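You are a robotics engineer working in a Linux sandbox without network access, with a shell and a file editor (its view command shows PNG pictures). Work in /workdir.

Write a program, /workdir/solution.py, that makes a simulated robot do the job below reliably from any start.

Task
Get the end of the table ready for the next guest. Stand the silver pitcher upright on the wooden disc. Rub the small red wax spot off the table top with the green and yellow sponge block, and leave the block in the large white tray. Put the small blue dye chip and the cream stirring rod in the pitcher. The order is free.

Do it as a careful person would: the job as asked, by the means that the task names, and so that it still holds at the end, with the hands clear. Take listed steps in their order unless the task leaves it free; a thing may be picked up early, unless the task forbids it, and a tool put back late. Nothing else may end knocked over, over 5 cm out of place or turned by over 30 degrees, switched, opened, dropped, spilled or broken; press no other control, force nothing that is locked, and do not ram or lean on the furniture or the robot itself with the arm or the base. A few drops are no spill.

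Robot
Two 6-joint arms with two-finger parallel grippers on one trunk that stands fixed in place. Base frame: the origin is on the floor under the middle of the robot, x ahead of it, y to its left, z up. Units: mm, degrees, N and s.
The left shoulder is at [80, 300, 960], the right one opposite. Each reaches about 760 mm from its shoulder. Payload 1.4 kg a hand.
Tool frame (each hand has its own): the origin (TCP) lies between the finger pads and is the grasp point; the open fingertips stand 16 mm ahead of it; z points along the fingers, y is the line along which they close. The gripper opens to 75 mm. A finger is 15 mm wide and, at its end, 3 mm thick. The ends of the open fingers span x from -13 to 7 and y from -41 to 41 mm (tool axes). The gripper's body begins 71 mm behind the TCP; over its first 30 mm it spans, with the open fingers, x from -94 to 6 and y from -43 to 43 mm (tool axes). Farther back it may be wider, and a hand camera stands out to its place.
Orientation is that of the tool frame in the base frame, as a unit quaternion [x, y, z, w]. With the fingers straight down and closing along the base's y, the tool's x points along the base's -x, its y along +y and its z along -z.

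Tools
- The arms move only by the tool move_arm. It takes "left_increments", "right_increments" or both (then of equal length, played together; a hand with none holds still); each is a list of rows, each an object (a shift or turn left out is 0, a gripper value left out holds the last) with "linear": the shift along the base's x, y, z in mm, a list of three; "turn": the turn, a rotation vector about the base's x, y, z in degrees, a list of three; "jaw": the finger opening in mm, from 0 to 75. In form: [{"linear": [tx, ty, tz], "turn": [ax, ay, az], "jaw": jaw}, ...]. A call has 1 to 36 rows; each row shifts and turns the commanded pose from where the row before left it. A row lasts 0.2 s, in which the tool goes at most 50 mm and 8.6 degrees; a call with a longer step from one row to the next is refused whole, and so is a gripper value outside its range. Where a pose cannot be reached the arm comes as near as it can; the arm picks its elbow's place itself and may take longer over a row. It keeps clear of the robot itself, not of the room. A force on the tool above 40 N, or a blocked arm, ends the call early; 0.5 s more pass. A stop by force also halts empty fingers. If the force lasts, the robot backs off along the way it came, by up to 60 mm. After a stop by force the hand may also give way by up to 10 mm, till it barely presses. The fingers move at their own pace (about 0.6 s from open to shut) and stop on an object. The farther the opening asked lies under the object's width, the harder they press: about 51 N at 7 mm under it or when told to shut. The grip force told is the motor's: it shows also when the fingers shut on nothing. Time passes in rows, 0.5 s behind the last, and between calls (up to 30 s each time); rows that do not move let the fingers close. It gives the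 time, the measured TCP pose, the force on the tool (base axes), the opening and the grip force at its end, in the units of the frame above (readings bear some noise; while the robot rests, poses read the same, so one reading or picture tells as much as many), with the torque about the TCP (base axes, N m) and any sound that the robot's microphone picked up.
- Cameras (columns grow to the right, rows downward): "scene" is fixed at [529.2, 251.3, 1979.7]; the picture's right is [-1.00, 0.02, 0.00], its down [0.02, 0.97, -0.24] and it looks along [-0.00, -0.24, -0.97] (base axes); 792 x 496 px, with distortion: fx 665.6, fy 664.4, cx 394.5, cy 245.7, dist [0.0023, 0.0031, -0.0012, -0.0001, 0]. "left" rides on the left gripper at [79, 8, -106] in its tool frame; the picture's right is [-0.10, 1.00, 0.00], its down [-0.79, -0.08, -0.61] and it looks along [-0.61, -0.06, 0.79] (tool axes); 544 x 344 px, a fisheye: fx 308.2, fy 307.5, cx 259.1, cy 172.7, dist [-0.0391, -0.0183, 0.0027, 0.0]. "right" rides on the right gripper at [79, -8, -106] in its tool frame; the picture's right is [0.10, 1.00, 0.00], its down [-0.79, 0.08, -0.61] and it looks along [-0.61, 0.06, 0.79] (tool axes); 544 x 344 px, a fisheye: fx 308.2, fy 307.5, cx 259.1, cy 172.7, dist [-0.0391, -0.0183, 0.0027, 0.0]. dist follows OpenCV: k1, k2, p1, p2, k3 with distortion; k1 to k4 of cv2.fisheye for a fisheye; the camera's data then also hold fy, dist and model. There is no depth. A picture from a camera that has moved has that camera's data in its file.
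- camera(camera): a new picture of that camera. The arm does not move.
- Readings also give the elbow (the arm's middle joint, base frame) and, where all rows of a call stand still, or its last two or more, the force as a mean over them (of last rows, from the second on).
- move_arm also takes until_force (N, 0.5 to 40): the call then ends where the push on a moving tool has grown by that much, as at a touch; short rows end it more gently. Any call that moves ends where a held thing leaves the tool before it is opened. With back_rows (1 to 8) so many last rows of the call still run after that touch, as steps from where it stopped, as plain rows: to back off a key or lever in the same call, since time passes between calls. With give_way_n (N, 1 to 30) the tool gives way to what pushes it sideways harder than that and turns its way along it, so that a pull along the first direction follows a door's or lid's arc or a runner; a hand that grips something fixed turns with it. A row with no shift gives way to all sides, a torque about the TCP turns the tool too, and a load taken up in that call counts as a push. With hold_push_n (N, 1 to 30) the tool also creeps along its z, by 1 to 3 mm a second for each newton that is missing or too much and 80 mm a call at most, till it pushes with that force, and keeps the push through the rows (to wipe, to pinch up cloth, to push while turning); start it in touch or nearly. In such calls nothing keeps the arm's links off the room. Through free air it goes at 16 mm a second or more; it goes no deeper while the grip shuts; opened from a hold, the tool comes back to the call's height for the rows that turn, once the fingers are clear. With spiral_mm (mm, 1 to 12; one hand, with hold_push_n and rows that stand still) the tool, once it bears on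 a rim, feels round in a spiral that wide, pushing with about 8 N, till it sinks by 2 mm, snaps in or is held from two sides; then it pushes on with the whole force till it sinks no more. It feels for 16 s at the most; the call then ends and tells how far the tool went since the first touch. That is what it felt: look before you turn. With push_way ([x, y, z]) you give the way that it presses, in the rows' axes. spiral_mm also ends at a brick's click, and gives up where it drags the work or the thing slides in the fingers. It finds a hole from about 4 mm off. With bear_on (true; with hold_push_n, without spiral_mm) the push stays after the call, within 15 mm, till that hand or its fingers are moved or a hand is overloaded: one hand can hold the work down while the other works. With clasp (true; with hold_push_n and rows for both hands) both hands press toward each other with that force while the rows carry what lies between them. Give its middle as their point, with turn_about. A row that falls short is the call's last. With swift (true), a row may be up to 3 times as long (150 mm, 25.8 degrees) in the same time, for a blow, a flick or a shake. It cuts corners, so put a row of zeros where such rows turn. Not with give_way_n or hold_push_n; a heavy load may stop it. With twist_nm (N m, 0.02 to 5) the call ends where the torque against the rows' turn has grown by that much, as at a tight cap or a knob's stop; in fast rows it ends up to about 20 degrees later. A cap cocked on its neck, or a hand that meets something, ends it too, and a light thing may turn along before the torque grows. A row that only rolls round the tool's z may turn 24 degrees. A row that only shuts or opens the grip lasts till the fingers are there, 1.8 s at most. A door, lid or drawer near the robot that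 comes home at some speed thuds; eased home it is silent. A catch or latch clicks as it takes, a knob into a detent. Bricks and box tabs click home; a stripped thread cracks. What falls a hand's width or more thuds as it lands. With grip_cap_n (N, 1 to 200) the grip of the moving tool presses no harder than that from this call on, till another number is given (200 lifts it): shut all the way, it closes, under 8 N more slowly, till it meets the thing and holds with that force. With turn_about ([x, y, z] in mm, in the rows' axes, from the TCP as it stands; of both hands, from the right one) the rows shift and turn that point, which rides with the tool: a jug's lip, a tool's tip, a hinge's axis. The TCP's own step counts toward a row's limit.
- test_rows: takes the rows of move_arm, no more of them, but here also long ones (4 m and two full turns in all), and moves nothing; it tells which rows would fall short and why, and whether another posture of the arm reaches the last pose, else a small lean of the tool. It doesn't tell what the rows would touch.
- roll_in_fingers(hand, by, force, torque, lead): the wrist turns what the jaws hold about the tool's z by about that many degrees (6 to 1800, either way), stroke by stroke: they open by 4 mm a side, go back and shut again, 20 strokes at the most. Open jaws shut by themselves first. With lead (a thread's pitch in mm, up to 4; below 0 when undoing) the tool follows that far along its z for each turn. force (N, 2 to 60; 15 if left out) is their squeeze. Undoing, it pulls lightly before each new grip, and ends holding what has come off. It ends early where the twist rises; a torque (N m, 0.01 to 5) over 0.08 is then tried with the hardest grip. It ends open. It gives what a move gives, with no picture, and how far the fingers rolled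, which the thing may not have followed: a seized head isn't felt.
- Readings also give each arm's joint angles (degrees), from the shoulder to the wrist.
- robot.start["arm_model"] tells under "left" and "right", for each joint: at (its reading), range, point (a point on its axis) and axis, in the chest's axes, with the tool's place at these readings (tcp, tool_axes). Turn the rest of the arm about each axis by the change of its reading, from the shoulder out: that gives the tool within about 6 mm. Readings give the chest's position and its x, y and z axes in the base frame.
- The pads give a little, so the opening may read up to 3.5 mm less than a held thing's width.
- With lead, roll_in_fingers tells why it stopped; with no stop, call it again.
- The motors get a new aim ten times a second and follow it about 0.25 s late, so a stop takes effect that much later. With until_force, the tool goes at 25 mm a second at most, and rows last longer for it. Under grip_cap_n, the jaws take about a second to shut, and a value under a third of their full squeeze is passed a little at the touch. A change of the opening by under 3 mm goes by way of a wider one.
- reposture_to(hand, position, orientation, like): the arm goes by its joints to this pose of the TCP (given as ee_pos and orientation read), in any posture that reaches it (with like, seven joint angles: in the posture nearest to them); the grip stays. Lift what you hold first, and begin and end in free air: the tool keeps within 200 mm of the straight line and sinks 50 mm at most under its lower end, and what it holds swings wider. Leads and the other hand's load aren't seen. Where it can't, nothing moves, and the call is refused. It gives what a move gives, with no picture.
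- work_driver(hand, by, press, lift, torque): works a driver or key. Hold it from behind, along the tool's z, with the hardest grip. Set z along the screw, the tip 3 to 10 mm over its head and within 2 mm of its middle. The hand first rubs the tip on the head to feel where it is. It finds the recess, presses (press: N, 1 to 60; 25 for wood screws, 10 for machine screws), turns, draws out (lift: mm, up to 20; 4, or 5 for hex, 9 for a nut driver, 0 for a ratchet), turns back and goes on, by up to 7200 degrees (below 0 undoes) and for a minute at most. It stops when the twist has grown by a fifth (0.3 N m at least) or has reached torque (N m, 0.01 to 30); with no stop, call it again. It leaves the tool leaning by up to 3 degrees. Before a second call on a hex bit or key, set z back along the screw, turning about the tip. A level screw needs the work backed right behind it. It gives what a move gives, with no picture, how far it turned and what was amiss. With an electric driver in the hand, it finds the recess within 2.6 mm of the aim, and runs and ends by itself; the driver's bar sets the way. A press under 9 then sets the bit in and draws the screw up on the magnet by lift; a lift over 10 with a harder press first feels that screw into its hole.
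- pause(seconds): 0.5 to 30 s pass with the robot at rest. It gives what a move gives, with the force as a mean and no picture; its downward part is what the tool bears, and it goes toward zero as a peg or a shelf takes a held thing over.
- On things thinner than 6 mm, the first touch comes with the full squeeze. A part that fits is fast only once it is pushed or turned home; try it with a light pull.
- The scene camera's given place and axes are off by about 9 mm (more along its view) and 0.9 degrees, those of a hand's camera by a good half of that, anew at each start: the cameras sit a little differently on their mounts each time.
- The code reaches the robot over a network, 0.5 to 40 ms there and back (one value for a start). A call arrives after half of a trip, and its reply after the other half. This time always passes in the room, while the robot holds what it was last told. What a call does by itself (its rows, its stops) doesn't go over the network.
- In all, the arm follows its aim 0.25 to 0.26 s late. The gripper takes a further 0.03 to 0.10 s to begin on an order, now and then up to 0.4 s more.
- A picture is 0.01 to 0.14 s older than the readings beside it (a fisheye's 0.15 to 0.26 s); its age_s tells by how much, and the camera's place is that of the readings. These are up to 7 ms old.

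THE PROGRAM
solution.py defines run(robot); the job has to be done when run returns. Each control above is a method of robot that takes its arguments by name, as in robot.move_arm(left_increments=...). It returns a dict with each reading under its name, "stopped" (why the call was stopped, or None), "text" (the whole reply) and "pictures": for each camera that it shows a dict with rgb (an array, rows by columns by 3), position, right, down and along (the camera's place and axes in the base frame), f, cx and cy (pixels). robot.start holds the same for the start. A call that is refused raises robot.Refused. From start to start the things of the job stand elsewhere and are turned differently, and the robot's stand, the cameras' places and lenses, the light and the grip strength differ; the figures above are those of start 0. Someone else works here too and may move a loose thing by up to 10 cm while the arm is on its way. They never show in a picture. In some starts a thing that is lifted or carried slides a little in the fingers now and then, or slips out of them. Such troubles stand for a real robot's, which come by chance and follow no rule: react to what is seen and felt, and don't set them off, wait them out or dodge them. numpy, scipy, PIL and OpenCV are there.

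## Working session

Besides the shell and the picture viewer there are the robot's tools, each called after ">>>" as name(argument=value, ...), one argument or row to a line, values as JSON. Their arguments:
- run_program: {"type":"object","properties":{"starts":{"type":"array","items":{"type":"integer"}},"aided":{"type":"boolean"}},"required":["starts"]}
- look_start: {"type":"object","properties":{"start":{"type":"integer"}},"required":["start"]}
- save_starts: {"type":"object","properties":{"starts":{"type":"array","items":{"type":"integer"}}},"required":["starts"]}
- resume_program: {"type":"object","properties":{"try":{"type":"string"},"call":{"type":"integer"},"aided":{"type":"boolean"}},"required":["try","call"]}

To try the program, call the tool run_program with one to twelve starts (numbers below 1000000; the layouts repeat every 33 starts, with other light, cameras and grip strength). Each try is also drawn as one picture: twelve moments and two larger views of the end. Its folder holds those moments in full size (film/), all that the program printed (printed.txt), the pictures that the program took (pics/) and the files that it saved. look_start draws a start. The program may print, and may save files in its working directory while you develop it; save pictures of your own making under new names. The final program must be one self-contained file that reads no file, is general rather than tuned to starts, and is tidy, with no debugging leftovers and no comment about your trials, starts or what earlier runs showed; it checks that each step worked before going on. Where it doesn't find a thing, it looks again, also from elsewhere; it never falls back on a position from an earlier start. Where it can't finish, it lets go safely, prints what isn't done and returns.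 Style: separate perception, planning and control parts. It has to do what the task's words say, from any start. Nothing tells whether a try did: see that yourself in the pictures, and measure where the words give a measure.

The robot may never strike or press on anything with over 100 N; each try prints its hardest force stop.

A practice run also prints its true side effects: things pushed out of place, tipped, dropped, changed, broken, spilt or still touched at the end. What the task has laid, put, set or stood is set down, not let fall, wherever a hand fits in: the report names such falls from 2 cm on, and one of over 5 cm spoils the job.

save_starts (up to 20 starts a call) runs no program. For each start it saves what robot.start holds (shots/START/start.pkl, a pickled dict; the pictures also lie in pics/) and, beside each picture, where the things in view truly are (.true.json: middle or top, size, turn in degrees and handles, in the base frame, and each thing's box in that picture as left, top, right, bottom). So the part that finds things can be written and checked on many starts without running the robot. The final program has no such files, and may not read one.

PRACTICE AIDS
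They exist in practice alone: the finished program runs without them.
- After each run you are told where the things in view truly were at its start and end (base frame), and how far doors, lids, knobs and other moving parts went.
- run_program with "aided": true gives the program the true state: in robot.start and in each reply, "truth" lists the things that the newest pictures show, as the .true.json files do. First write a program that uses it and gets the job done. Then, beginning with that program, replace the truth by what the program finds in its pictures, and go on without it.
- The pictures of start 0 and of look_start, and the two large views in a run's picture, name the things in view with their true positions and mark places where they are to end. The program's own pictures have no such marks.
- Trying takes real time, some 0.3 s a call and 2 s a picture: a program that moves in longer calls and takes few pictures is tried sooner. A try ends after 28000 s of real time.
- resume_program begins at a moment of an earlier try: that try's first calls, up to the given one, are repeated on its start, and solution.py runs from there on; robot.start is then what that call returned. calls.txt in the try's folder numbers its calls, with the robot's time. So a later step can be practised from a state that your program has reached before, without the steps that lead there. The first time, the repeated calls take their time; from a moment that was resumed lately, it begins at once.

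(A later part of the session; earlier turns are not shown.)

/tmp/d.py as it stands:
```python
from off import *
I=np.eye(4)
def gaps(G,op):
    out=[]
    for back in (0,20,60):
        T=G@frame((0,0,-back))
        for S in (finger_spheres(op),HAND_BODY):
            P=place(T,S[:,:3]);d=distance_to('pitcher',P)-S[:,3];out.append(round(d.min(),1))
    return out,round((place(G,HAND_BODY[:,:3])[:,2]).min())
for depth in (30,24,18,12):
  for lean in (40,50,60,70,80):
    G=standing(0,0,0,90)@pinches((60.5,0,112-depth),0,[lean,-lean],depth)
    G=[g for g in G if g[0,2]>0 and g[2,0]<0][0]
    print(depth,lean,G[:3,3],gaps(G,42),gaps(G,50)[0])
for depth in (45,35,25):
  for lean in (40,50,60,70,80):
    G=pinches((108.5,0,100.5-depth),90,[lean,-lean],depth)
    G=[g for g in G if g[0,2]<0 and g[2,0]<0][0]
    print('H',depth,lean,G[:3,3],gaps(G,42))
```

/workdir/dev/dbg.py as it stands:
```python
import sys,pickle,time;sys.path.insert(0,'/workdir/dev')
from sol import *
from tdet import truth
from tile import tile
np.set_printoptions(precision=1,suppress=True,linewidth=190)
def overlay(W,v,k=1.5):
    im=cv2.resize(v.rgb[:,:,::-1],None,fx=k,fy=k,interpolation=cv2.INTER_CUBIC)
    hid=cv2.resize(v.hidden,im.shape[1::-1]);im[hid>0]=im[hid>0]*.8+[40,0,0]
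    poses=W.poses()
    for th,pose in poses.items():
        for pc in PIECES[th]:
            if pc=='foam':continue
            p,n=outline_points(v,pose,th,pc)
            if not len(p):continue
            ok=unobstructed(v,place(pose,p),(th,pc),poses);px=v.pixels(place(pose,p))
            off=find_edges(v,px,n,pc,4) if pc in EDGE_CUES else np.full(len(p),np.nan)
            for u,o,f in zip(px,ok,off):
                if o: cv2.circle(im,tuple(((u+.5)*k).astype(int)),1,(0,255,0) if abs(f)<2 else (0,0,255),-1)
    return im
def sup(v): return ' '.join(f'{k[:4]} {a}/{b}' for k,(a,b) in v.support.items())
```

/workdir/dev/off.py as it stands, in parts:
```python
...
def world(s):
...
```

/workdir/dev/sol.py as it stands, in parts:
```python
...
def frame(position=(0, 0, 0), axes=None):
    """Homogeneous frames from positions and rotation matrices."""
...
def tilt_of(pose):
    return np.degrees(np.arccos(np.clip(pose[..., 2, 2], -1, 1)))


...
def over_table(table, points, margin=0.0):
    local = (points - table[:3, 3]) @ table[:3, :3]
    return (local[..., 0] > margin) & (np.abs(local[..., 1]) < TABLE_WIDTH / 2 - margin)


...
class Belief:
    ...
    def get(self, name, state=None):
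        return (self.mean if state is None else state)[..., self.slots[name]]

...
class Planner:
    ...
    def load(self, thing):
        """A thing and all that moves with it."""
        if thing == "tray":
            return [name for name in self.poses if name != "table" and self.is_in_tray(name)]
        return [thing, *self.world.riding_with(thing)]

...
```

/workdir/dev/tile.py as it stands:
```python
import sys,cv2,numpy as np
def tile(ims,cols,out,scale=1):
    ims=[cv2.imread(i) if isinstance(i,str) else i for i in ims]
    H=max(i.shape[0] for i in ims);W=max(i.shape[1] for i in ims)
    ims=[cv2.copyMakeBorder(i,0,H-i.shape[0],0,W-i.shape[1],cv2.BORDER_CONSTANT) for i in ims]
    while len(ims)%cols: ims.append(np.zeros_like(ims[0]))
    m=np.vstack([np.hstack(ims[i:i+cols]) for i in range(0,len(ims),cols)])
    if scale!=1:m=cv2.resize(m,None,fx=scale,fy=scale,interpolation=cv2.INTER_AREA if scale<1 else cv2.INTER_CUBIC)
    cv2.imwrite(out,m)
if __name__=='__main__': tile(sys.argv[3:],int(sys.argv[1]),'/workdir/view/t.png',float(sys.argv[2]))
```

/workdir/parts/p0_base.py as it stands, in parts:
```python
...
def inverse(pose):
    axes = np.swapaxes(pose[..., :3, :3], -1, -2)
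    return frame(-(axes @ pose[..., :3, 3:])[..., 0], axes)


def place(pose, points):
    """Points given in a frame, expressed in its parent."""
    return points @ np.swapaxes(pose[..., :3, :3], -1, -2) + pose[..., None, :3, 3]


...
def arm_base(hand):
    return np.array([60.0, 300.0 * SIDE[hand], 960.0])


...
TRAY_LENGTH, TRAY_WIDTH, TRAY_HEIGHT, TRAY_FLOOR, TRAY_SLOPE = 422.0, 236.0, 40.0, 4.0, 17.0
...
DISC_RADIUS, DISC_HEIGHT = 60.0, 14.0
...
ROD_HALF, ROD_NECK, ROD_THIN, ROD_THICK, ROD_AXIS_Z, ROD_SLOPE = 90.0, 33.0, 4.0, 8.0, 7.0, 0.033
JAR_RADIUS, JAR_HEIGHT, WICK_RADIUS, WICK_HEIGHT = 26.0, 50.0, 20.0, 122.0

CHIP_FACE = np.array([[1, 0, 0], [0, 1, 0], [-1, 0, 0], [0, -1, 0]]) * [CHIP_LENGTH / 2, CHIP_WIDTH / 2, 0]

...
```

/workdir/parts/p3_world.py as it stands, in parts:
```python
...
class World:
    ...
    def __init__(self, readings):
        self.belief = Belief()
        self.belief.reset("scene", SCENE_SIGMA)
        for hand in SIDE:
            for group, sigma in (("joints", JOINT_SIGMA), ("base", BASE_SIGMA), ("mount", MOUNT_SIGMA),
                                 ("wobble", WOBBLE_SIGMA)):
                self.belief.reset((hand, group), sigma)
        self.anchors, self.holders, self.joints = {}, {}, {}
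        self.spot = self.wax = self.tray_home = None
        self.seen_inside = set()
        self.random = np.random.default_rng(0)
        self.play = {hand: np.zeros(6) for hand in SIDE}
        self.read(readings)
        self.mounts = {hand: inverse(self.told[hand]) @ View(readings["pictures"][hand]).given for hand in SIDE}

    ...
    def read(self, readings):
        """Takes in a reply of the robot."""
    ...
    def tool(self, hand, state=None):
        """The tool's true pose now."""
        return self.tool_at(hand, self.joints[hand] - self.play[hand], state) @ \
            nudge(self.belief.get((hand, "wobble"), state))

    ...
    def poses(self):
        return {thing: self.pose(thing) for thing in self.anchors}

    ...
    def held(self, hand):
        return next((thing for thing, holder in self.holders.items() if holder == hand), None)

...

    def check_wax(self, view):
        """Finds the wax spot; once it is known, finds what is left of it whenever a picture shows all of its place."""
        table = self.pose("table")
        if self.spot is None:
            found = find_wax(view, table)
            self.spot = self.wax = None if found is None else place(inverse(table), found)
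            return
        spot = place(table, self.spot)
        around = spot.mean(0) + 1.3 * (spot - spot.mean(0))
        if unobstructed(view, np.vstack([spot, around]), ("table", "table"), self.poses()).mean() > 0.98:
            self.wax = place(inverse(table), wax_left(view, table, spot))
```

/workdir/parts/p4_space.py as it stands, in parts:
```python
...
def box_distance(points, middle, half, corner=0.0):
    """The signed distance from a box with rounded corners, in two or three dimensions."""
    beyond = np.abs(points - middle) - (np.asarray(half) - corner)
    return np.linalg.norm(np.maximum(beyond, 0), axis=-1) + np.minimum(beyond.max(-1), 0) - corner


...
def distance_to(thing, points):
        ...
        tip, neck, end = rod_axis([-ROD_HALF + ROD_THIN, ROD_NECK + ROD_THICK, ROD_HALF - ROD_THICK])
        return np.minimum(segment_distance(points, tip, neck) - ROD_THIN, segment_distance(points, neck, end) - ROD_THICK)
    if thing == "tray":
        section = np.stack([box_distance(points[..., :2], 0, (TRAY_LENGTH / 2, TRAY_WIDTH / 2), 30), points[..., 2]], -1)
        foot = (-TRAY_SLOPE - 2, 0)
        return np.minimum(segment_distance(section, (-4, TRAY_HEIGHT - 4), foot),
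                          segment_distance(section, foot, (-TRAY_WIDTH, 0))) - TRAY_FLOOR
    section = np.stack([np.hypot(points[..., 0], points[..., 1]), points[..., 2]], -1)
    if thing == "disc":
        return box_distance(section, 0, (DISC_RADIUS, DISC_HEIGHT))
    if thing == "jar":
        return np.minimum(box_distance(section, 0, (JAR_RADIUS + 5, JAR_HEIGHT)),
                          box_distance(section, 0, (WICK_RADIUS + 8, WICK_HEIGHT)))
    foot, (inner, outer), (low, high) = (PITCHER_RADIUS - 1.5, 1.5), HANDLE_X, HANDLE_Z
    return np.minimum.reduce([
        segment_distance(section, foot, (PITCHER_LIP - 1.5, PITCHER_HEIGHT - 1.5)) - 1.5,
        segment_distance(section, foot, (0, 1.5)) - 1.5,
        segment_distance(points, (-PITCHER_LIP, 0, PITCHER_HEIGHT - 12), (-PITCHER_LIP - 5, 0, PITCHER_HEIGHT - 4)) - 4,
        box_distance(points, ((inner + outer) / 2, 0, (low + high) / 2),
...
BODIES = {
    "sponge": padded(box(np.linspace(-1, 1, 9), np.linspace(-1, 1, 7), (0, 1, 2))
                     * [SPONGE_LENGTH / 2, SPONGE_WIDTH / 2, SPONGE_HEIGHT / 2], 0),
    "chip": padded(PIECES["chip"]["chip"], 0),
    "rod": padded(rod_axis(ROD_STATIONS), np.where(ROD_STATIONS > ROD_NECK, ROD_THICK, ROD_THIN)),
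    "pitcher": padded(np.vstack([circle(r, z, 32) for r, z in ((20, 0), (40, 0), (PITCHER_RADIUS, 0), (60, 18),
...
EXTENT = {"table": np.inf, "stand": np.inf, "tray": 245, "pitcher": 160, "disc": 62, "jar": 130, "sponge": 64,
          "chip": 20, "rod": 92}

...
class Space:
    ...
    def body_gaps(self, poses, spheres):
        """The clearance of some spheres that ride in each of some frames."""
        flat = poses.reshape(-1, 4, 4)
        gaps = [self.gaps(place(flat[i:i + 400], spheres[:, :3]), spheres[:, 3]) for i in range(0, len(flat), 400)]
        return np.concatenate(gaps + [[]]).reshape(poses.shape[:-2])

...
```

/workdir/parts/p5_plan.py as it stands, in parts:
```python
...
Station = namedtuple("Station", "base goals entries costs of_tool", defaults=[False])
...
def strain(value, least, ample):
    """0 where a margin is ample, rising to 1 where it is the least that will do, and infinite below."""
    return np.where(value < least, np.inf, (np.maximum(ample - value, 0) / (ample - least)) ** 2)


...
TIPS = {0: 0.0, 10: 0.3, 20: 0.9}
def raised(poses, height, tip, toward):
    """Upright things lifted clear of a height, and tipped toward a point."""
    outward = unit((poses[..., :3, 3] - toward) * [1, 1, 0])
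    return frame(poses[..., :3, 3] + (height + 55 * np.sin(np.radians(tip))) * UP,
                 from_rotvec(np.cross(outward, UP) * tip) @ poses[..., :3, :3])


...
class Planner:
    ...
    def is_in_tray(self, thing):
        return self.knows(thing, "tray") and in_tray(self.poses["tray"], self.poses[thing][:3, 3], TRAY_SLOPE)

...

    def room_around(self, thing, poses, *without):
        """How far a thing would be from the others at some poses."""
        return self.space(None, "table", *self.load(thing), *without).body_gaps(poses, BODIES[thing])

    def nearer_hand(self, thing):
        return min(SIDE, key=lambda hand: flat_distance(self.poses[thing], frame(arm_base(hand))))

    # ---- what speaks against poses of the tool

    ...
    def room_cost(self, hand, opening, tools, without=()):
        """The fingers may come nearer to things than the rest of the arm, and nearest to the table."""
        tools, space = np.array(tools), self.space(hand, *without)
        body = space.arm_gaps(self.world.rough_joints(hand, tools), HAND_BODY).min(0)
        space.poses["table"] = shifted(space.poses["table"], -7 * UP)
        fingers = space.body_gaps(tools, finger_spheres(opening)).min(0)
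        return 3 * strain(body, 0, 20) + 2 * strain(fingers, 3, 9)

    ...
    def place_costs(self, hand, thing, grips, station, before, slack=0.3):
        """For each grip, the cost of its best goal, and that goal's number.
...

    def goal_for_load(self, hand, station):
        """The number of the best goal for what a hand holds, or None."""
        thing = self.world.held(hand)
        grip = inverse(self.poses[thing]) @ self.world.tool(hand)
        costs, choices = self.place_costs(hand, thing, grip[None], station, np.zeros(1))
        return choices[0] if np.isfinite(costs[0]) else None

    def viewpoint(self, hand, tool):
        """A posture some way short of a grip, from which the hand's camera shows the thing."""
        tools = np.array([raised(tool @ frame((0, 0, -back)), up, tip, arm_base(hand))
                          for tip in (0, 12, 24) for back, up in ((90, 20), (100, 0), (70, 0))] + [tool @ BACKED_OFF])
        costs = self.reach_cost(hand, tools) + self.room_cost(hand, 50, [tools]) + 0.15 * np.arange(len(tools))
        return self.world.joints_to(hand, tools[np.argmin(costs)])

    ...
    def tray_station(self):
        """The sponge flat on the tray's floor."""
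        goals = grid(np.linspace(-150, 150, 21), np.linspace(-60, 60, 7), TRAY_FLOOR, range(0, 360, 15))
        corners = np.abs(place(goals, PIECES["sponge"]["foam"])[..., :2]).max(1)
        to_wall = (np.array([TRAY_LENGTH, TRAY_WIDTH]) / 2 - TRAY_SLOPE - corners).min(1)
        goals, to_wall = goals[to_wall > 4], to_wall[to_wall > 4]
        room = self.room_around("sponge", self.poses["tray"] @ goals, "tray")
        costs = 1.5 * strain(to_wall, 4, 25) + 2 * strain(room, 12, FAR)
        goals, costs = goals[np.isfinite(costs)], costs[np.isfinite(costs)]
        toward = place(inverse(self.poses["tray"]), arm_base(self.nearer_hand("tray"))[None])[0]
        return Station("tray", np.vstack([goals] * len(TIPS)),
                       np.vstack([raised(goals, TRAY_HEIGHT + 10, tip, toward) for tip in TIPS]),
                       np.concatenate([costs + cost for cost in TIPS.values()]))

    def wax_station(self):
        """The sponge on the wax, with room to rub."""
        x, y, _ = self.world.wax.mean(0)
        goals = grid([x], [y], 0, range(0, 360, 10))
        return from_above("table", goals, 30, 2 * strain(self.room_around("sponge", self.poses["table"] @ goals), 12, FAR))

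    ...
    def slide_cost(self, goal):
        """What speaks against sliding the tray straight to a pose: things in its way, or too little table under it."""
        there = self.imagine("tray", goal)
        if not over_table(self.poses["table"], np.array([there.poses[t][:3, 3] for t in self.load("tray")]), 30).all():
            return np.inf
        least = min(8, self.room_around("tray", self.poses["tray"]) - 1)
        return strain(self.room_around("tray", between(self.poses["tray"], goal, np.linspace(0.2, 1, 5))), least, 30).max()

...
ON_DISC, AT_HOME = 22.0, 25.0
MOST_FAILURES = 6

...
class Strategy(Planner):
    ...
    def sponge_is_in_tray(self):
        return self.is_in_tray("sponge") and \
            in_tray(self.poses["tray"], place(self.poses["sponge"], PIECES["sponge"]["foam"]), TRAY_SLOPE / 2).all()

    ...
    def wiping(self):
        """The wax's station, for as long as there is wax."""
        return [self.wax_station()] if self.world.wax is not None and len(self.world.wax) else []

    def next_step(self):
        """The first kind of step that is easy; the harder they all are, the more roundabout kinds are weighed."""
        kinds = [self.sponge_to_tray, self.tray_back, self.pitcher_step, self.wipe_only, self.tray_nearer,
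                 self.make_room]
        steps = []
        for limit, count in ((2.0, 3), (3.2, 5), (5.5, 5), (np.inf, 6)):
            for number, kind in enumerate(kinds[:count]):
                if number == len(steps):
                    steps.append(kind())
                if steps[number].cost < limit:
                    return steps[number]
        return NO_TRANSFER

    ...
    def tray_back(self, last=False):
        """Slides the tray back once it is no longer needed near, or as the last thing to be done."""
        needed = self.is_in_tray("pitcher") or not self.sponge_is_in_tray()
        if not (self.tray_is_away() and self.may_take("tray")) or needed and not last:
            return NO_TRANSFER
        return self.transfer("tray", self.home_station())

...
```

View /workdir/view/t.png

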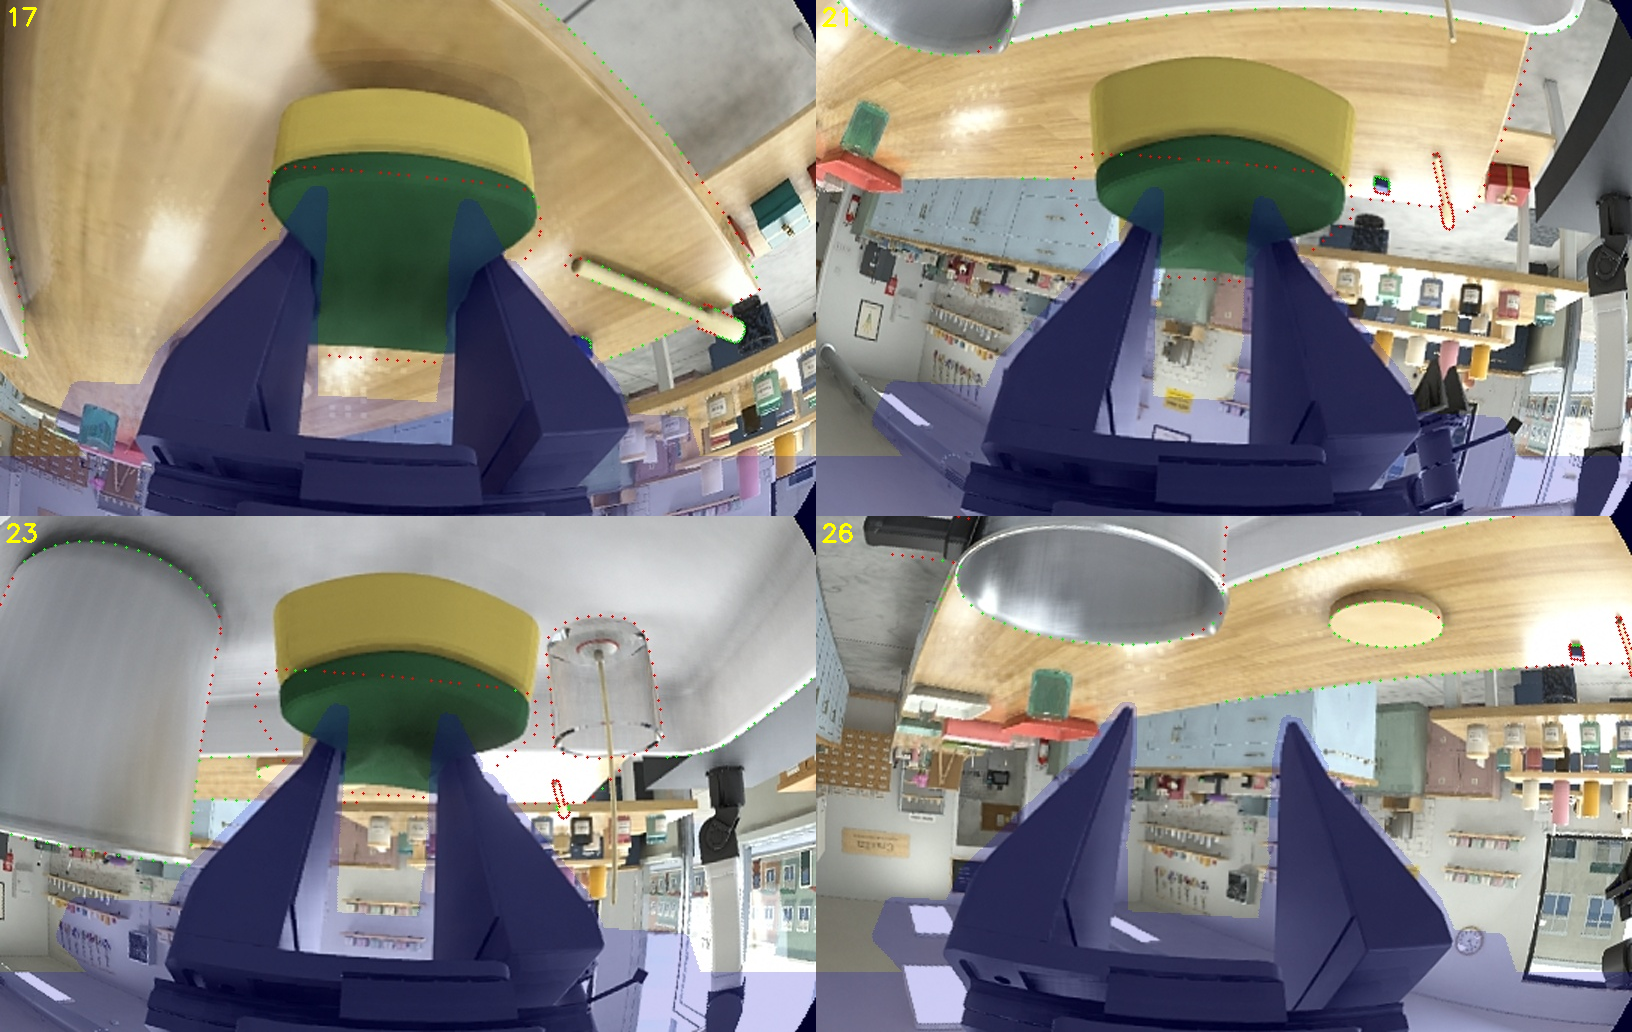

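```bash
cd /workdir; cat > dev/lg.py <<'E'
from dbg import *
L=pickle.load(open(f'/workdir/runs/{sys.argv[1]}/log.pkl','rb'))
for e in L:
    if int(sys.argv[2])<=e['n']<=int(sys.argv[3]):
        r=e['rep'];h=e['h'];print(e['n'],h[0],'t%.1f'%r['clock'],'rows',e['rows'],e['first'].get('jaw',''),'pos',np.array(r[h+'_ee_pos']),'aim',e['aim'][:3,3],'F',r[h+'_force'],'op',r[h+'_opening'],r[h+'_finger_force'],'lean %.1f'%(180-tilt_of(frame(axes=Rotation.from_quat(r[h+'_orientation']).as_matrix()))),r['stopped'] or '')
E
python3 dev/lg.py 012_start2 18 42; python3 dev/lg.py 012_start2 62 102
```

```text
18 r t50.6 rows 4  pos [ 376.5 -226.8  966.7] aim [ 376.3 -226.1  961.8] F [0.7, -0.2, 1.3] op 74.9 0.1 lean 16.9 
20 r t53.1 rows 7  pos [ 379.2 -219.3  942.2] aim [ 379.1 -219.6  940.6] F [2.6, -0.3, 1.1] op 74.9 0.0 lean 16.7 
21 r t54.5 rows 4  pos [ 380.2 -220.9  946.2] aim [ 381.2 -221.7  951.3] F [-0.5, 0.3, -1.7] op 74.9 0.0 lean 16.5 
22 r t56.2 rows 6  pos [ 382.5 -215.3  925.6] aim [ 382.1 -215.6  920.7] F [0.9, -0.1, 2.0] op 74.9 0.1 lean 16.6 
23 r t57.5 rows 4  pos [ 383.  -213.5  923.8] aim [ 382.4 -213.8  919.3] F [0.8, -0.1, 2.0] op 74.9 0.1 lean 16.6 
24 r t61.3 rows 3 0.0 pos [ 384.1 -213.1  922.8] aim [ 382.4 -213.8  919.3] F [-0.3, -0.9, 1.9] op 40.3 7.1 lean 16.5 
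25 r t63.0 rows 6  pos [ 377.3 -216.8  944.9] aim [ 378.1 -216.7  950.3] F [-0.1, 1.8, -1.9] op 34.8 8.1 lean 16.5 
26 r t67.6 rows 18  pos [394.8 -39.9 954.9] aim [397.7 -38.3 952.4] F [-3.5, -2.2, -0.9] op 34.8 7.5 lean 15.4 
28 r t69.6 rows 4  pos [393.5 -37.5 954. ] aim [393.2 -36.  952.4] F [-4.0, -3.5, -2.4] op 34.8 8.1 lean 15.0 
29 r t71.8 rows 8  pos [394.8 -37.6 926.8] aim [394.1 -38.3 923.2] F [3.1, 3.2, 2.8] op 34.9 8.8 lean 15.2 
30 r t78.2 rows 29  pos [394.6 -41.9 922.4] aim [389.6 -43.7 911.4] F [3.6, 1.3, 5.9] op 34.8 8.6 lean 15.5 
31 r t79.5 rows 4  pos [395.4 -41.6 924.4] aim [395.2 -42.1 922.6] F [-0.4, -1.2, 0.9] op 34.8 8.6 lean 15.5 
32 r t81.0 rows 5  pos [397.1 -41.  955.3] aim [397.  -40.5 953.5] F [-3.7, -3.2, -1.6] op 34.7 7.5 lean 15.1 
33 r t84.2 rows 11  pos [369.4  47.9 942.1] aim [367.3  49.8 937.5] F [-1.7, -2.2, -0.6] op 34.7 8.1 lean 14.1 
35 r t86.3 rows 4  pos [369.   50.  943.7] aim [366.9  51.9 943.5] F [-2.0, -3.4, -1.2] op 34.7 8.0 lean 13.9 
36 r t87.8 rows 5  pos [368.9  49.8 930.9] aim [367.7  51.1 934.3] F [5.0, 5.6, 2.2] op 34.7 8.1 lean 14.3 
37 r t89.1 rows 4  pos [370.  50. 929.] aim [368.3  51.3 929. ] F [2.2, 3.2, 2.9] op 34.7 7.9 lean 14.6 
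38 r t90.3 rows 3  pos [369.6  49.9 930.3] aim [369.6  50.2 930.2] F [-1.6, -2.5, -1.6] op 34.7 7.7 lean 14.6 
39 r t91.6 rows 3 75.0 pos [370.4  50.4 929.4] aim [369.6  50.2 930.2] F [4.0, 3.1, 1.1] op 74.9 0.0 lean 14.9 
40 r t94.1 rows 10  pos [357.2  42.2 969.5] aim [355.7  42.9 978.8] F [0.4, 0.6, -1.3] op 74.9 0.2 lean 14.3 
41 r t98.8 rows 20  pos [ 297.3 -447.6 1098.1] aim [ 298.7 -448.7 1101.1] F [1.3, 0.7, 0.0] op 74.9 0.1 lean 25.0 
63 r t159.8 rows 7  pos [365.5  45.7 945.4] aim [366.4  45.3 939. ] F [-1.5, -1.4, 0.0] op 74.5 0.1 lean 13.6 
64 r t161.8 rows 7  pos [373.   50.4 924.9] aim [373.5  49.4 917.2] F [0.7, 0.8, 2.4] op 74.5 0.0 lean 13.9 
65 r t166.2 rows 3 0.0 pos [373.   49.6 918.8] aim [373.5  49.4 917.2] F [1.0, 0.1, 2.3] op 42.3 7.4 lean 13.6 
66 r t168.2 rows 7  pos [368.6  44.5 942.6] aim [368.9  44.2 952. ] F [1.6, 1.5, -1.6] op 42.2 7.6 lean 13.8 
67 r t170.9 rows 5  pos [370.   44.4 958.5] aim [369.2  44.1 955.9] F [-2.9, -1.9, -1.2] op 42.2 7.1 lean 14.0 
68 r t173.3 rows 5  pos [368.1  47.2 937.2] aim [366.7  48.3 932.2] F [0.4, 0.6, 1.7] op 42.2 7.2 lean 13.5 
70 r t175.2 rows 4  pos [366.4  50.9 937.7] aim [365.5  53.3 936.6] F [-3.9, -4.9, -2.2] op 42.2 7.2 lean 13.6 
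71 r t176.7 rows 5  pos [364.1  51.5 923.5] aim [363.8  53.2 928.2] F [3.3, 3.0, 1.2] op 42.2 7.5 lean 13.3 
72 r t178.1 rows 4  pos [366.3  50.3 925.1] aim [368.   50.2 933.9] F [0.9, 1.3, -0.3] op 42.2 7.3 lean 13.6 
73 r t179.4 rows 4  pos [367.6  49.9 921.2] aim [369.3  48.7 924.1] F [3.6, 4.3, 1.5] op 42.2 7.7 lean 14.1 
74 r t180.5 rows 3  pos [366.9  49.6 921.6] aim [367.7  49.7 922.7] F [-0.9, -2.3, -1.1] op 42.2 7.4 lean 13.9 
75 r t181.8 rows 3 75.0 pos [366.7  49.8 921.7] aim [367.7  49.7 922.7] F [-2.1, -1.2, -1.5] op 74.9 0.1 lean 13.9 
76 r t184.3 rows 10  pos [354.3  41.2 963.1] aim [353.9  42.1 972.2] F [0.4, -0.4, -1.6] op 74.9 0.2 lean 14.0 
77 r t190.0 rows 22  pos [ 298.5 -449.3 1101.3] aim [ 296.1 -447.6 1101.3] F [3.0, -1.5, 2.2] op 74.9 0.1 lean 25.3 
79 r t194.8 rows 3 75.0 pos [ 298.3 -449.3 1101.2] aim [ 296.1 -447.6 1101.3] F [2.2, 0.4, 1.5] op 74.9 0.1 lean 25.3 
80 r t199.3 rows 19  pos [ 321.8   20.5 1008. ] aim [ 322.1   22.2 1003.9] F [-0.2, -1.4, -0.1] op 74.9 0.1 lean 32.3 
82 r t201.8 rows 5  pos [345.5  35.7 953.8] aim [345.1  35.2 948.5] F [-0.8, 0.3, 2.0] op 74.9 0.1 lean 32.5 
84 r t204.1 rows 7  pos [357.6  42.3 936.9] aim [360.3  45.  935.6] F [-2.7, -3.2, 0.3] op 74.9 0.0 lean 32.1 
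85 r t206.1 rows 7  pos [369.3  49.7 920.6] aim [372.6  52.6 918.3] F [-2.6, -3.9, -0.3] op 74.9 0.1 lean 32.1 
86 r t210.4 rows 3 0.0 pos [372.8  53.6 923.4] aim [372.6  52.6 918.3] F [-1.1, -0.7, 1.1] op 32.4 7.6 lean 33.2 
87 r t212.1 rows 6  pos [366.7  46.7 940.4] aim [365.2  45.5 945.5] F [3.5, 3.3, -0.2] op 29.8 7.5 lean 33.2 
88 r t213.5 rows 4  pos [364.   43.7 939.6] aim [362.8  43.6 945.6] F [0.7, 1.3, -0.8] op 29.8 7.5 lean 32.5 
89 r t220.2 rows 22  pos [ 448.6 -161.5 1098.9] aim [ 449.6 -161.5 1096.5] F [-1.7, -0.2, -0.3] op 29.8 7.1 lean 37.6 
92 r t226.7 rows 12  pos [ 459.8 -222.1  979.5] aim [ 461.1 -222.2  977.5] F [-2.7, 0.4, -0.7] op 29.8 7.6 lean 38.1 
95 r t230.8 rows 4  pos [ 462.6 -222.9  984.2] aim [ 464.3 -223.4  983.2] F [-4.7, 0.8, -2.0] op 29.8 7.9 lean 38.1 
96 r t233.0 rows 8  pos [ 461.9 -223.2  950.2] aim [ 462.8 -223.4  948.9] F [-3.1, 2.1, -0.3] op 29.8 7.4 lean 38.1 
97 r t234.7 rows 6  pos [ 462.8 -222.6  935.6] aim [ 462.6 -223.   929.6] F [1.2, -0.4, 2.5] op 29.9 8.0 lean 38.3 
98 r t235.8 rows 3  pos [ 462.2 -222.2  936. ] aim [ 463.3 -222.6  936.2] F [-2.2, -1.3, -1.3] op 29.9 7.7 lean 38.3 
99 r t237.3 rows 3 75.0 pos [ 462.2 -222.3  936.3] aim [ 463.3 -222.6  936.2] F [-3.1, 0.9, -0.5] op 74.5 0.1 lean 38.4 
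100 r t239.9 rows 10  pos [ 454.  -248.   972.7] aim [ 455.3 -248.   979.4] F [0.3, 1.2, -1.4] op 74.5 0.0 lean 38.5 
101 r t244.1 rows 18  pos [ 298.7 -448.2 1097.3] aim [ 296.2 -448.8 1100.2] F [1.6, 0.3, -1.3] op 74.5 0.1 lean 24.3 
```

```bash
cd /workdir; cat dev/t_str.py dev/both.sh dev/off.py; cat dev/d.py; cat dev/tdet.py
```

```text
from off import *
from t_plan import d
def sim(W,n=14):
    W.wax=np.array([[96.,-48,0]]);o=[];hist=[W.poses()]
    for i in range(n):
        S=Strategy(W)
        if not S.undone(): break
        t=S.next_step()
        if not t.hand: o.append('STUCK '+str(S.undone()));break
        st=t.stations[-1];g=S.poses[st.base]@st.goals[t.choices[-1]]
        o.append(f"{t.thing[:3]}>{'wax>'*(len(t.stations)>1)}{st.base[:3]} {d(t)}"+(f"z{st.goals[t.choices[0]][2,3]:.0f}" if st.of_tool else '')+(f" {flat_distance(g,S.poses['tray']):.0f}mm" if t.thing=='tray' else ''))
        if len(t.stations)>1: W.wax=W.wax[:0]
        if st.base=='pitcher': W.put(t.thing,g if t.thing=='rod' else S.poses['pitcher'],resting(1,1),'pitcher')
        else:
            if t.thing=='tray' and W.tray_home is None: W.tray_home=inverse(S.poses['table'])@S.poses['tray']
            A=S.after(t)
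            for k in S.load(t.thing):
                if k not in W.holders: W.put(k,A.poses[k],resting(1,1))
        hist.append(W.poses())
    else: o.append('LOOP')
    return o,hist
if __name__=='__main__':
  for s in eval(sys.argv[1]):
    t0=time.process_time();o,_=sim(world(s))
    print(s,' | '.join(o),f'{time.process_time()-t0:.0f}s',flush=True)
#!/bin/bash
cd /workdir/dev; export OMP_NUM_THREADS=1 OPENBLAS_NUM_THREADS=1
python3 $1 "${2:-list(range(33))}[0::2]" "${@:3}" > /tmp/a.txt 2>&1 & python3 $1 "${2:-list(range(33))}[1::2]" "${@:3}" > /tmp/b.txt 2>&1; wait; cat /tmp/a.txt /tmp/b.txt | sort -n -s
from dbg import *
import json
def world(s):
    d=pickle.load(open(f'/workdir/shots/{s}/start.pkl','rb'));T=truth(json.load(open(f'/workdir/shots/{s}/pics/000_scene.true.json'))['things'])
    T['table']=T['table']@standing(1,27,0);T['rod']=T['rod']@standing(0,0,0,1.5)
    if 'jar' not in T:
        p=(inverse(T['tray'])@T['pitcher'])[:2,3];T['jar']=T['tray']@standing(-120*np.sign(p[0]),-50*np.sign(p[1]),4)
    W=World(d)
    for k in T: W.put(k,T[k],resting(1,1))
    for h in SIDE: W.joints[h]=joints_for(h,aimed_tool(h,[300,450*SIDE[h],1100],25))
    return W
from fake import *
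from rec import d
import traceback
for s in eval(sys.argv[1]):
    J=fake_job(s);W=J.world;t0=time.process_time();o=[]
    J.prepare=lambda:[(J.arms[h].travel(p)) for h in SIDE for p in J.planner().lookouts(h)[:2]+[parked(h)]]
    J.survey=lambda:None;J.confirm=lambda *a:None;J.has_moved=lambda t:False;W.search_pitcher=lambda *a:None
    wipe=J.wipe
    def w(h): wipe(h);W.wax=W.wax[:0]
    J.wipe=w;att=J.attempt
    def a(t): o.append(d(t));att(t)
    J.attempt=a
    try: u=J.run()
    except Exception: traceback.print_exc();u='EXC'
    print(s,' | '.join(o),u,f'{J.robot.t:.0f}s cpu {time.process_time()-t0:.0f}',flush=True)
import sys,pickle,json,time;sys.path.insert(0,'/workdir/dev')
from sol import *
def truth(things):
    T={}
    for t in things:
        c=np.array(t['centre']);n=t['name']
        if 'pitcher' in n:
            y=t['yaw'];T['pitcher']=standing(c[0],c[1],t['foot_top_z'][0],y)@standing(-27.5,0,0)
        elif 'lid' in n:T['disc']=standing(c[0],c[1],900)
        elif 'tray' in n:T['tray']=standing(c[0],c[1],900,t['yaw']+90)
        elif 'chip' in n:T['chip']=standing(c[0],c[1],900,t['yaw'])
        elif 'jar' in n:T['jar']=standing(c[0],c[1],904)
        elif 'rod' in n:
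            T['rod']=standing(c[0],c[1],900,t['yaw']-80);T['table']=standing(c[0],c[1],900,t['yaw']-180)@standing(-47,-257,0)
        elif 'sponge' in n:
            k=np.array(t['corners']);a,b=k[1]-k[0],k[2]-k[1];T['sponge']=standing(c[0],c[1],900,heading(a if np.hypot(*a[:2])>np.hypot(*b[:2]) else b))
    return T
SYM=dict(table=360,tray=180,disc=1e-3,pitcher=360,jar=1e-3,sponge=180,chip=180,rod=360)
if __name__=='__main__':
  for s in (range(int(sys.argv[1]),int(sys.argv[2]))):
    d=pickle.load(open(f'shots/{s}/start.pkl','rb'));T=truth(json.load(open(f'shots/{s}/pics/000_scene.true.json'))['things'])
    v=View(d['pictures']['scene']);t0=time.process_time()
    F={'table':find_table(v)};tb=F['table']
    F['tray']=find_tray(v,tb);sz=lambda p:904. if in_tray(F['tray'],p) else 900.
    F['disc']=find_disc(v,tb);F['pitcher']=find_pitcher(v,tb,sz);F['jar']=find_jar(v,F['tray']);F['sponge']=find_sponge(v,tb,sz);F['chip']=find_chip(v,tb,sz);F['rod']=find_rod(v,tb)
    w=find_wax(v,tb)
    off=np.median([F[n][:2,3]-T[n][:2,3] for n in F if n in T and F[n] is not None],0)
    out=[]
    for n in F:
        if F[n] is None: out.append(n+' NONE')
        elif n in T:
            e=F[n][:2,3]-T[n][:2,3]-off;a=(yaw_of(F[n])-yaw_of(T[n])+SYM[n]/2)%SYM[n]-SYM[n]/2
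            out.append(f"{n[:3]} {np.hypot(*e):.0f}/{a:.0f}"+('!!' if np.hypot(*e)>12 or abs(a)>12 else ''))
    print(s,off.round(),' '.join(out),'jar',None if F['jar'] is None else (inverse(F['tray'])@F['jar'])[:2,3].round(),'wax',None if w is None else (place(inverse(tb),w).mean(0)[:2].round(),len(w)*2.25),round(time.process_time()-t0,1))
```

```bash
cd /workdir; cp -r parts parts_v2; cat > /tmp/ed.py <<'E'
import re
def sub(f,a,b,n=1):
    p='/workdir/parts/'+f;s=open(p).read();assert s.count(a)>=1,(f,a[:60]);assert n==0 or s.count(a)==n,(f,a[:60],s.count(a));open(p,'w').write(s.replace(a,b))
def cut(f,a,b,new):
    p='/workdir/parts/'+f;s=open(p).read();i=s.index(a);j=s.index(b,i) if b else len(s);open(p,'w').write(s[:i]+new+s[j:])
E
cp /tmp/ed.py dev/ed.py; cat > /tmp/e1.py <<'E'
import sys;sys.path.insert(0,'/workdir/dev')
from ed import *
# ---- planning
sub('p4_space.py','''    if thing == "disc":
        return box_distance(section, 0, (DISC_RADIUS, DISC_HEIGHT))
''','''    if thing in ("disc", "wax"):
        return box_distance(section, 0, (DISC_RADIUS, DISC_HEIGHT) if thing == "disc" else (WAX_RADIUS, 1))
''')
sub('p4_space.py','''          "chip": 20, "rod": 92}''','''          "chip": 20, "rod": 92, "wax": WAX_RADIUS}''')
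sub('p0_base.py','''JAR_RADIUS, JAR_HEIGHT, WICK_RADIUS, WICK_HEIGHT = 26.0, 50.0, 20.0, 122.0
''','''JAR_RADIUS, JAR_HEIGHT, WICK_RADIUS, WICK_HEIGHT = 26.0, 50.0, 20.0, 122.0
WAX_RADIUS = 25.0
''')
cut('p5_plan.py','    def room_around(','    def nearer_hand','''    def room_around(self, thing, poses, *without):
        """How far a thing would be from the others at some poses; only the sponge may come on the wax."""
        space = self.space(None, "table", *self.load(thing), *without)
        if thing != "sponge" and self.world.has_wax():
            space.poses["wax"] = self.poses["table"] @ frame(self.world.wax.mean(0))
        return space.body_gaps(poses, BODIES[thing])

''')
sub('p5_plan.py','2 * strain(fingers, 3, 9)','4 * strain(fingers, 0, 9)')
cut('p5_plan.py','    def goal_for_load(','    def viewpoint','''    def goal_for_load(self, hand, station):
        """The number of the best goal that is still free for what a hand holds, or None."""
        thing = self.world.held(hand)
        grip = inverse(self.poses[thing]) @ self.world.tool(hand)
        if station.base != "pitcher":
            room = self.room_around(thing, self.poses[station.base] @ station.goals, station.base)
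            station = station._replace(costs=station.costs + strain(room, 1, 12))
        costs, choices = self.place_costs(hand, thing, grip[None], station, np.zeros(1))
        return choices[0] if np.isfinite(costs[0]) else None

''')
cut('p5_plan.py','        toward = place(inverse(self.poses["tray"]), arm_base','    def wax_station','''        toward = place(inverse(self.poses["tray"]), arm_base(self.nearer_hand("tray"))[None])[0]
        ways = [(0, tip, cost) for tip, cost in TIPS.items()] + [(8, 10, 0.9), (15, 20, 1.8)]
        return Station("tray", np.vstack([raised(goals, 0, tip, toward) for tip, _, _ in ways]),
                       np.vstack([raised(goals, TRAY_HEIGHT + 10, tip, toward) for _, tip, _ in ways]),
                       np.concatenate([costs + cost for _, _, cost in ways]))

''')
sub('p5_plan.py','"""The sponge flat on the tray\'s floor."""','"""The sponge on the tray\'s floor: flat, or if need be with its near end first."""')
sub('p5_plan.py','''        if not over_table(self.poses["table"], np.array([there.poses[t][:3, 3] for t in self.load("tray")]), 30).all():
            return np.inf
''','''        heavy = [there.poses[thing][:3, 3] for thing in self.load("tray") if thing in ("tray", "pitcher")]
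        if not over_table(self.poses["table"], np.array(heavy), 30).all():
            return np.inf
''')
sub('p5_plan.py','''        return [self.wax_station()] if self.world.wax is not None and len(self.world.wax) else []''','''        return [self.wax_station()] if self.world.has_wax() and self.world.rubbings < MOST_RUBBINGS else []''')
sub('p5_plan.py','"""The wax\'s station, for as long as there is wax."""','"""The wax\'s station, for as long as there is wax and rubbing may still help."""')
sub('p5_plan.py','MOST_FAILURES = 6','MOST_FAILURES, MOST_RUBBINGS = 6, 5')
sub('p5_plan.py','''        kinds = [self.sponge_to_tray, self.tray_back, self.pitcher_step, self.wipe_only, self.tray_nearer,
                 self.make_room]''','''        kinds = [self.sponge_to_tray, self.wipe_only, self.tray_back, self.pitcher_step, self.tray_nearer,
                 self.make_room]''')
sub('p5_plan.py','((2.0, 3), (3.2, 5), (5.5, 5), (np.inf, 6))','((2.2, 4), (3.2, 5), (5.5, 5), (np.inf, 6))')
sub('p5_plan.py','''        needed = self.is_in_tray("pitcher") or not self.sponge_is_in_tray()''','''        needed = self.is_in_tray("pitcher") or not self.sponge_is_in_tray() or self.wiping()''')
sub('p3_world.py','''        self.seen_inside = set()
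''','''        self.seen_inside, self.rubbings = set(), 0
''')
sub('p3_world.py','''    def check_wax(self, view):''','''    def has_wax(self):
        return self.wax is not None and len(self.wax) > 0

    def check_wax(self, view):''')
E
python3 /tmp/e1.py; python3 dev/build.py; time bash dev/both.sh t_str.py "[7,14,15,17,18,28,31,0,1,4]"
```

```text
0 spo>wax>tab 0.4r/20 | pit>dis 1.4r/60 | spo>tra 1.2r/38 | chi>pit 0.4l/22z61 | rod>pit 0.5l/27 21s
1 spo>wax>tab 0.3r/10 | pit>tab 0.3r/48+10 | chi>pit 0.5r/36z61 | pit>dis 0.0l/62H | spo>tra 1.0r/38 | rod>pit 0.6l/12 36s
4 spo>wax>tra 2.1r/45 | tra>tab 0.2r/27 120mm | pit>tab 0.0r/48 | tra>tab 0.2r/27 120mm | chi>pit 4.0l/45+10z61 | rod>pit 2.4l/38 | pit>dis 0.1l/68H 37s
7 spo>wax>tab 0.4r/20 | pit>dis 0.0r/62H | chi>pit 2.7l/41z61 | rod>pit 0.5l/27 | tra>tab 1.0r/41 120mm | spo>tra 1.3r/45 | tra>tab 1.0r/41 120mm 142s
14 spo>wax>tab 0.3r/10 | spo>tra 2.7r/38 | tra>tab 0.1r/23 200mm | pit>tab 0.3r/48+10 | tra>tab 0.5r/23 200mm | chi>pit 0.7l/22z61 | rod>pit 0.5l/27 | pit>dis 0.0r/62H 41s
15 spo>wax>tab 0.3r/10 | tra>tab 0.1r/23 200mm | spo>tra 0.3r/10 | pit>tab 0.3r/48+10 | tra>tab 0.1r/23 200mm | chi>pit 0.2l/12z61 | rod>pit 0.4l/24 | pit>dis 0.0r/62H 56s
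17 spo>wax>tab 0.3r/10 | tra>tab 0.3r/37 200mm | spo>tra 1.2r/30 | pit>dis 0.6l/48+10 | tra>tab 0.3r/37 200mm | chi>pit 0.6l/30z61 | rod>pit 0.4l/12 36s
18 spo>wax>tra 0.8r/30 | tra>tab 0.1r/23 140mm | pit>tab 0.3r/48+10 | chi>pit 2.3r/55z61 | rod>pit 2.4l/38 | pit>dis 0.1r/68H | tra>tab 0.1r/23 140mm 35s
28 spo>wax>tra 1.3r/30 | tra>tab 0.1r/23 180mm | pit>tab 0.0r/48 | tra>tab 0.2r/23 180mm | chi>pit 0.2l/22z61 | rod>pit 0.4l/24 | pit>dis 0.0r/62H 42s
31 spo>wax>tab 0.3r/10 | spo>tra 2.3r/20 | tra>tab 0.1r/23 200mm | pit>tab 1.1r/60 | chi>pit 0.4l/22z61 | pit>dis 0.0l/62H | tra>tab 0.1r/23 200mm | rod>pit 0.6l/24 31s
real	5m28.322s
user	7m50.112s
sys	0m18.285s
```

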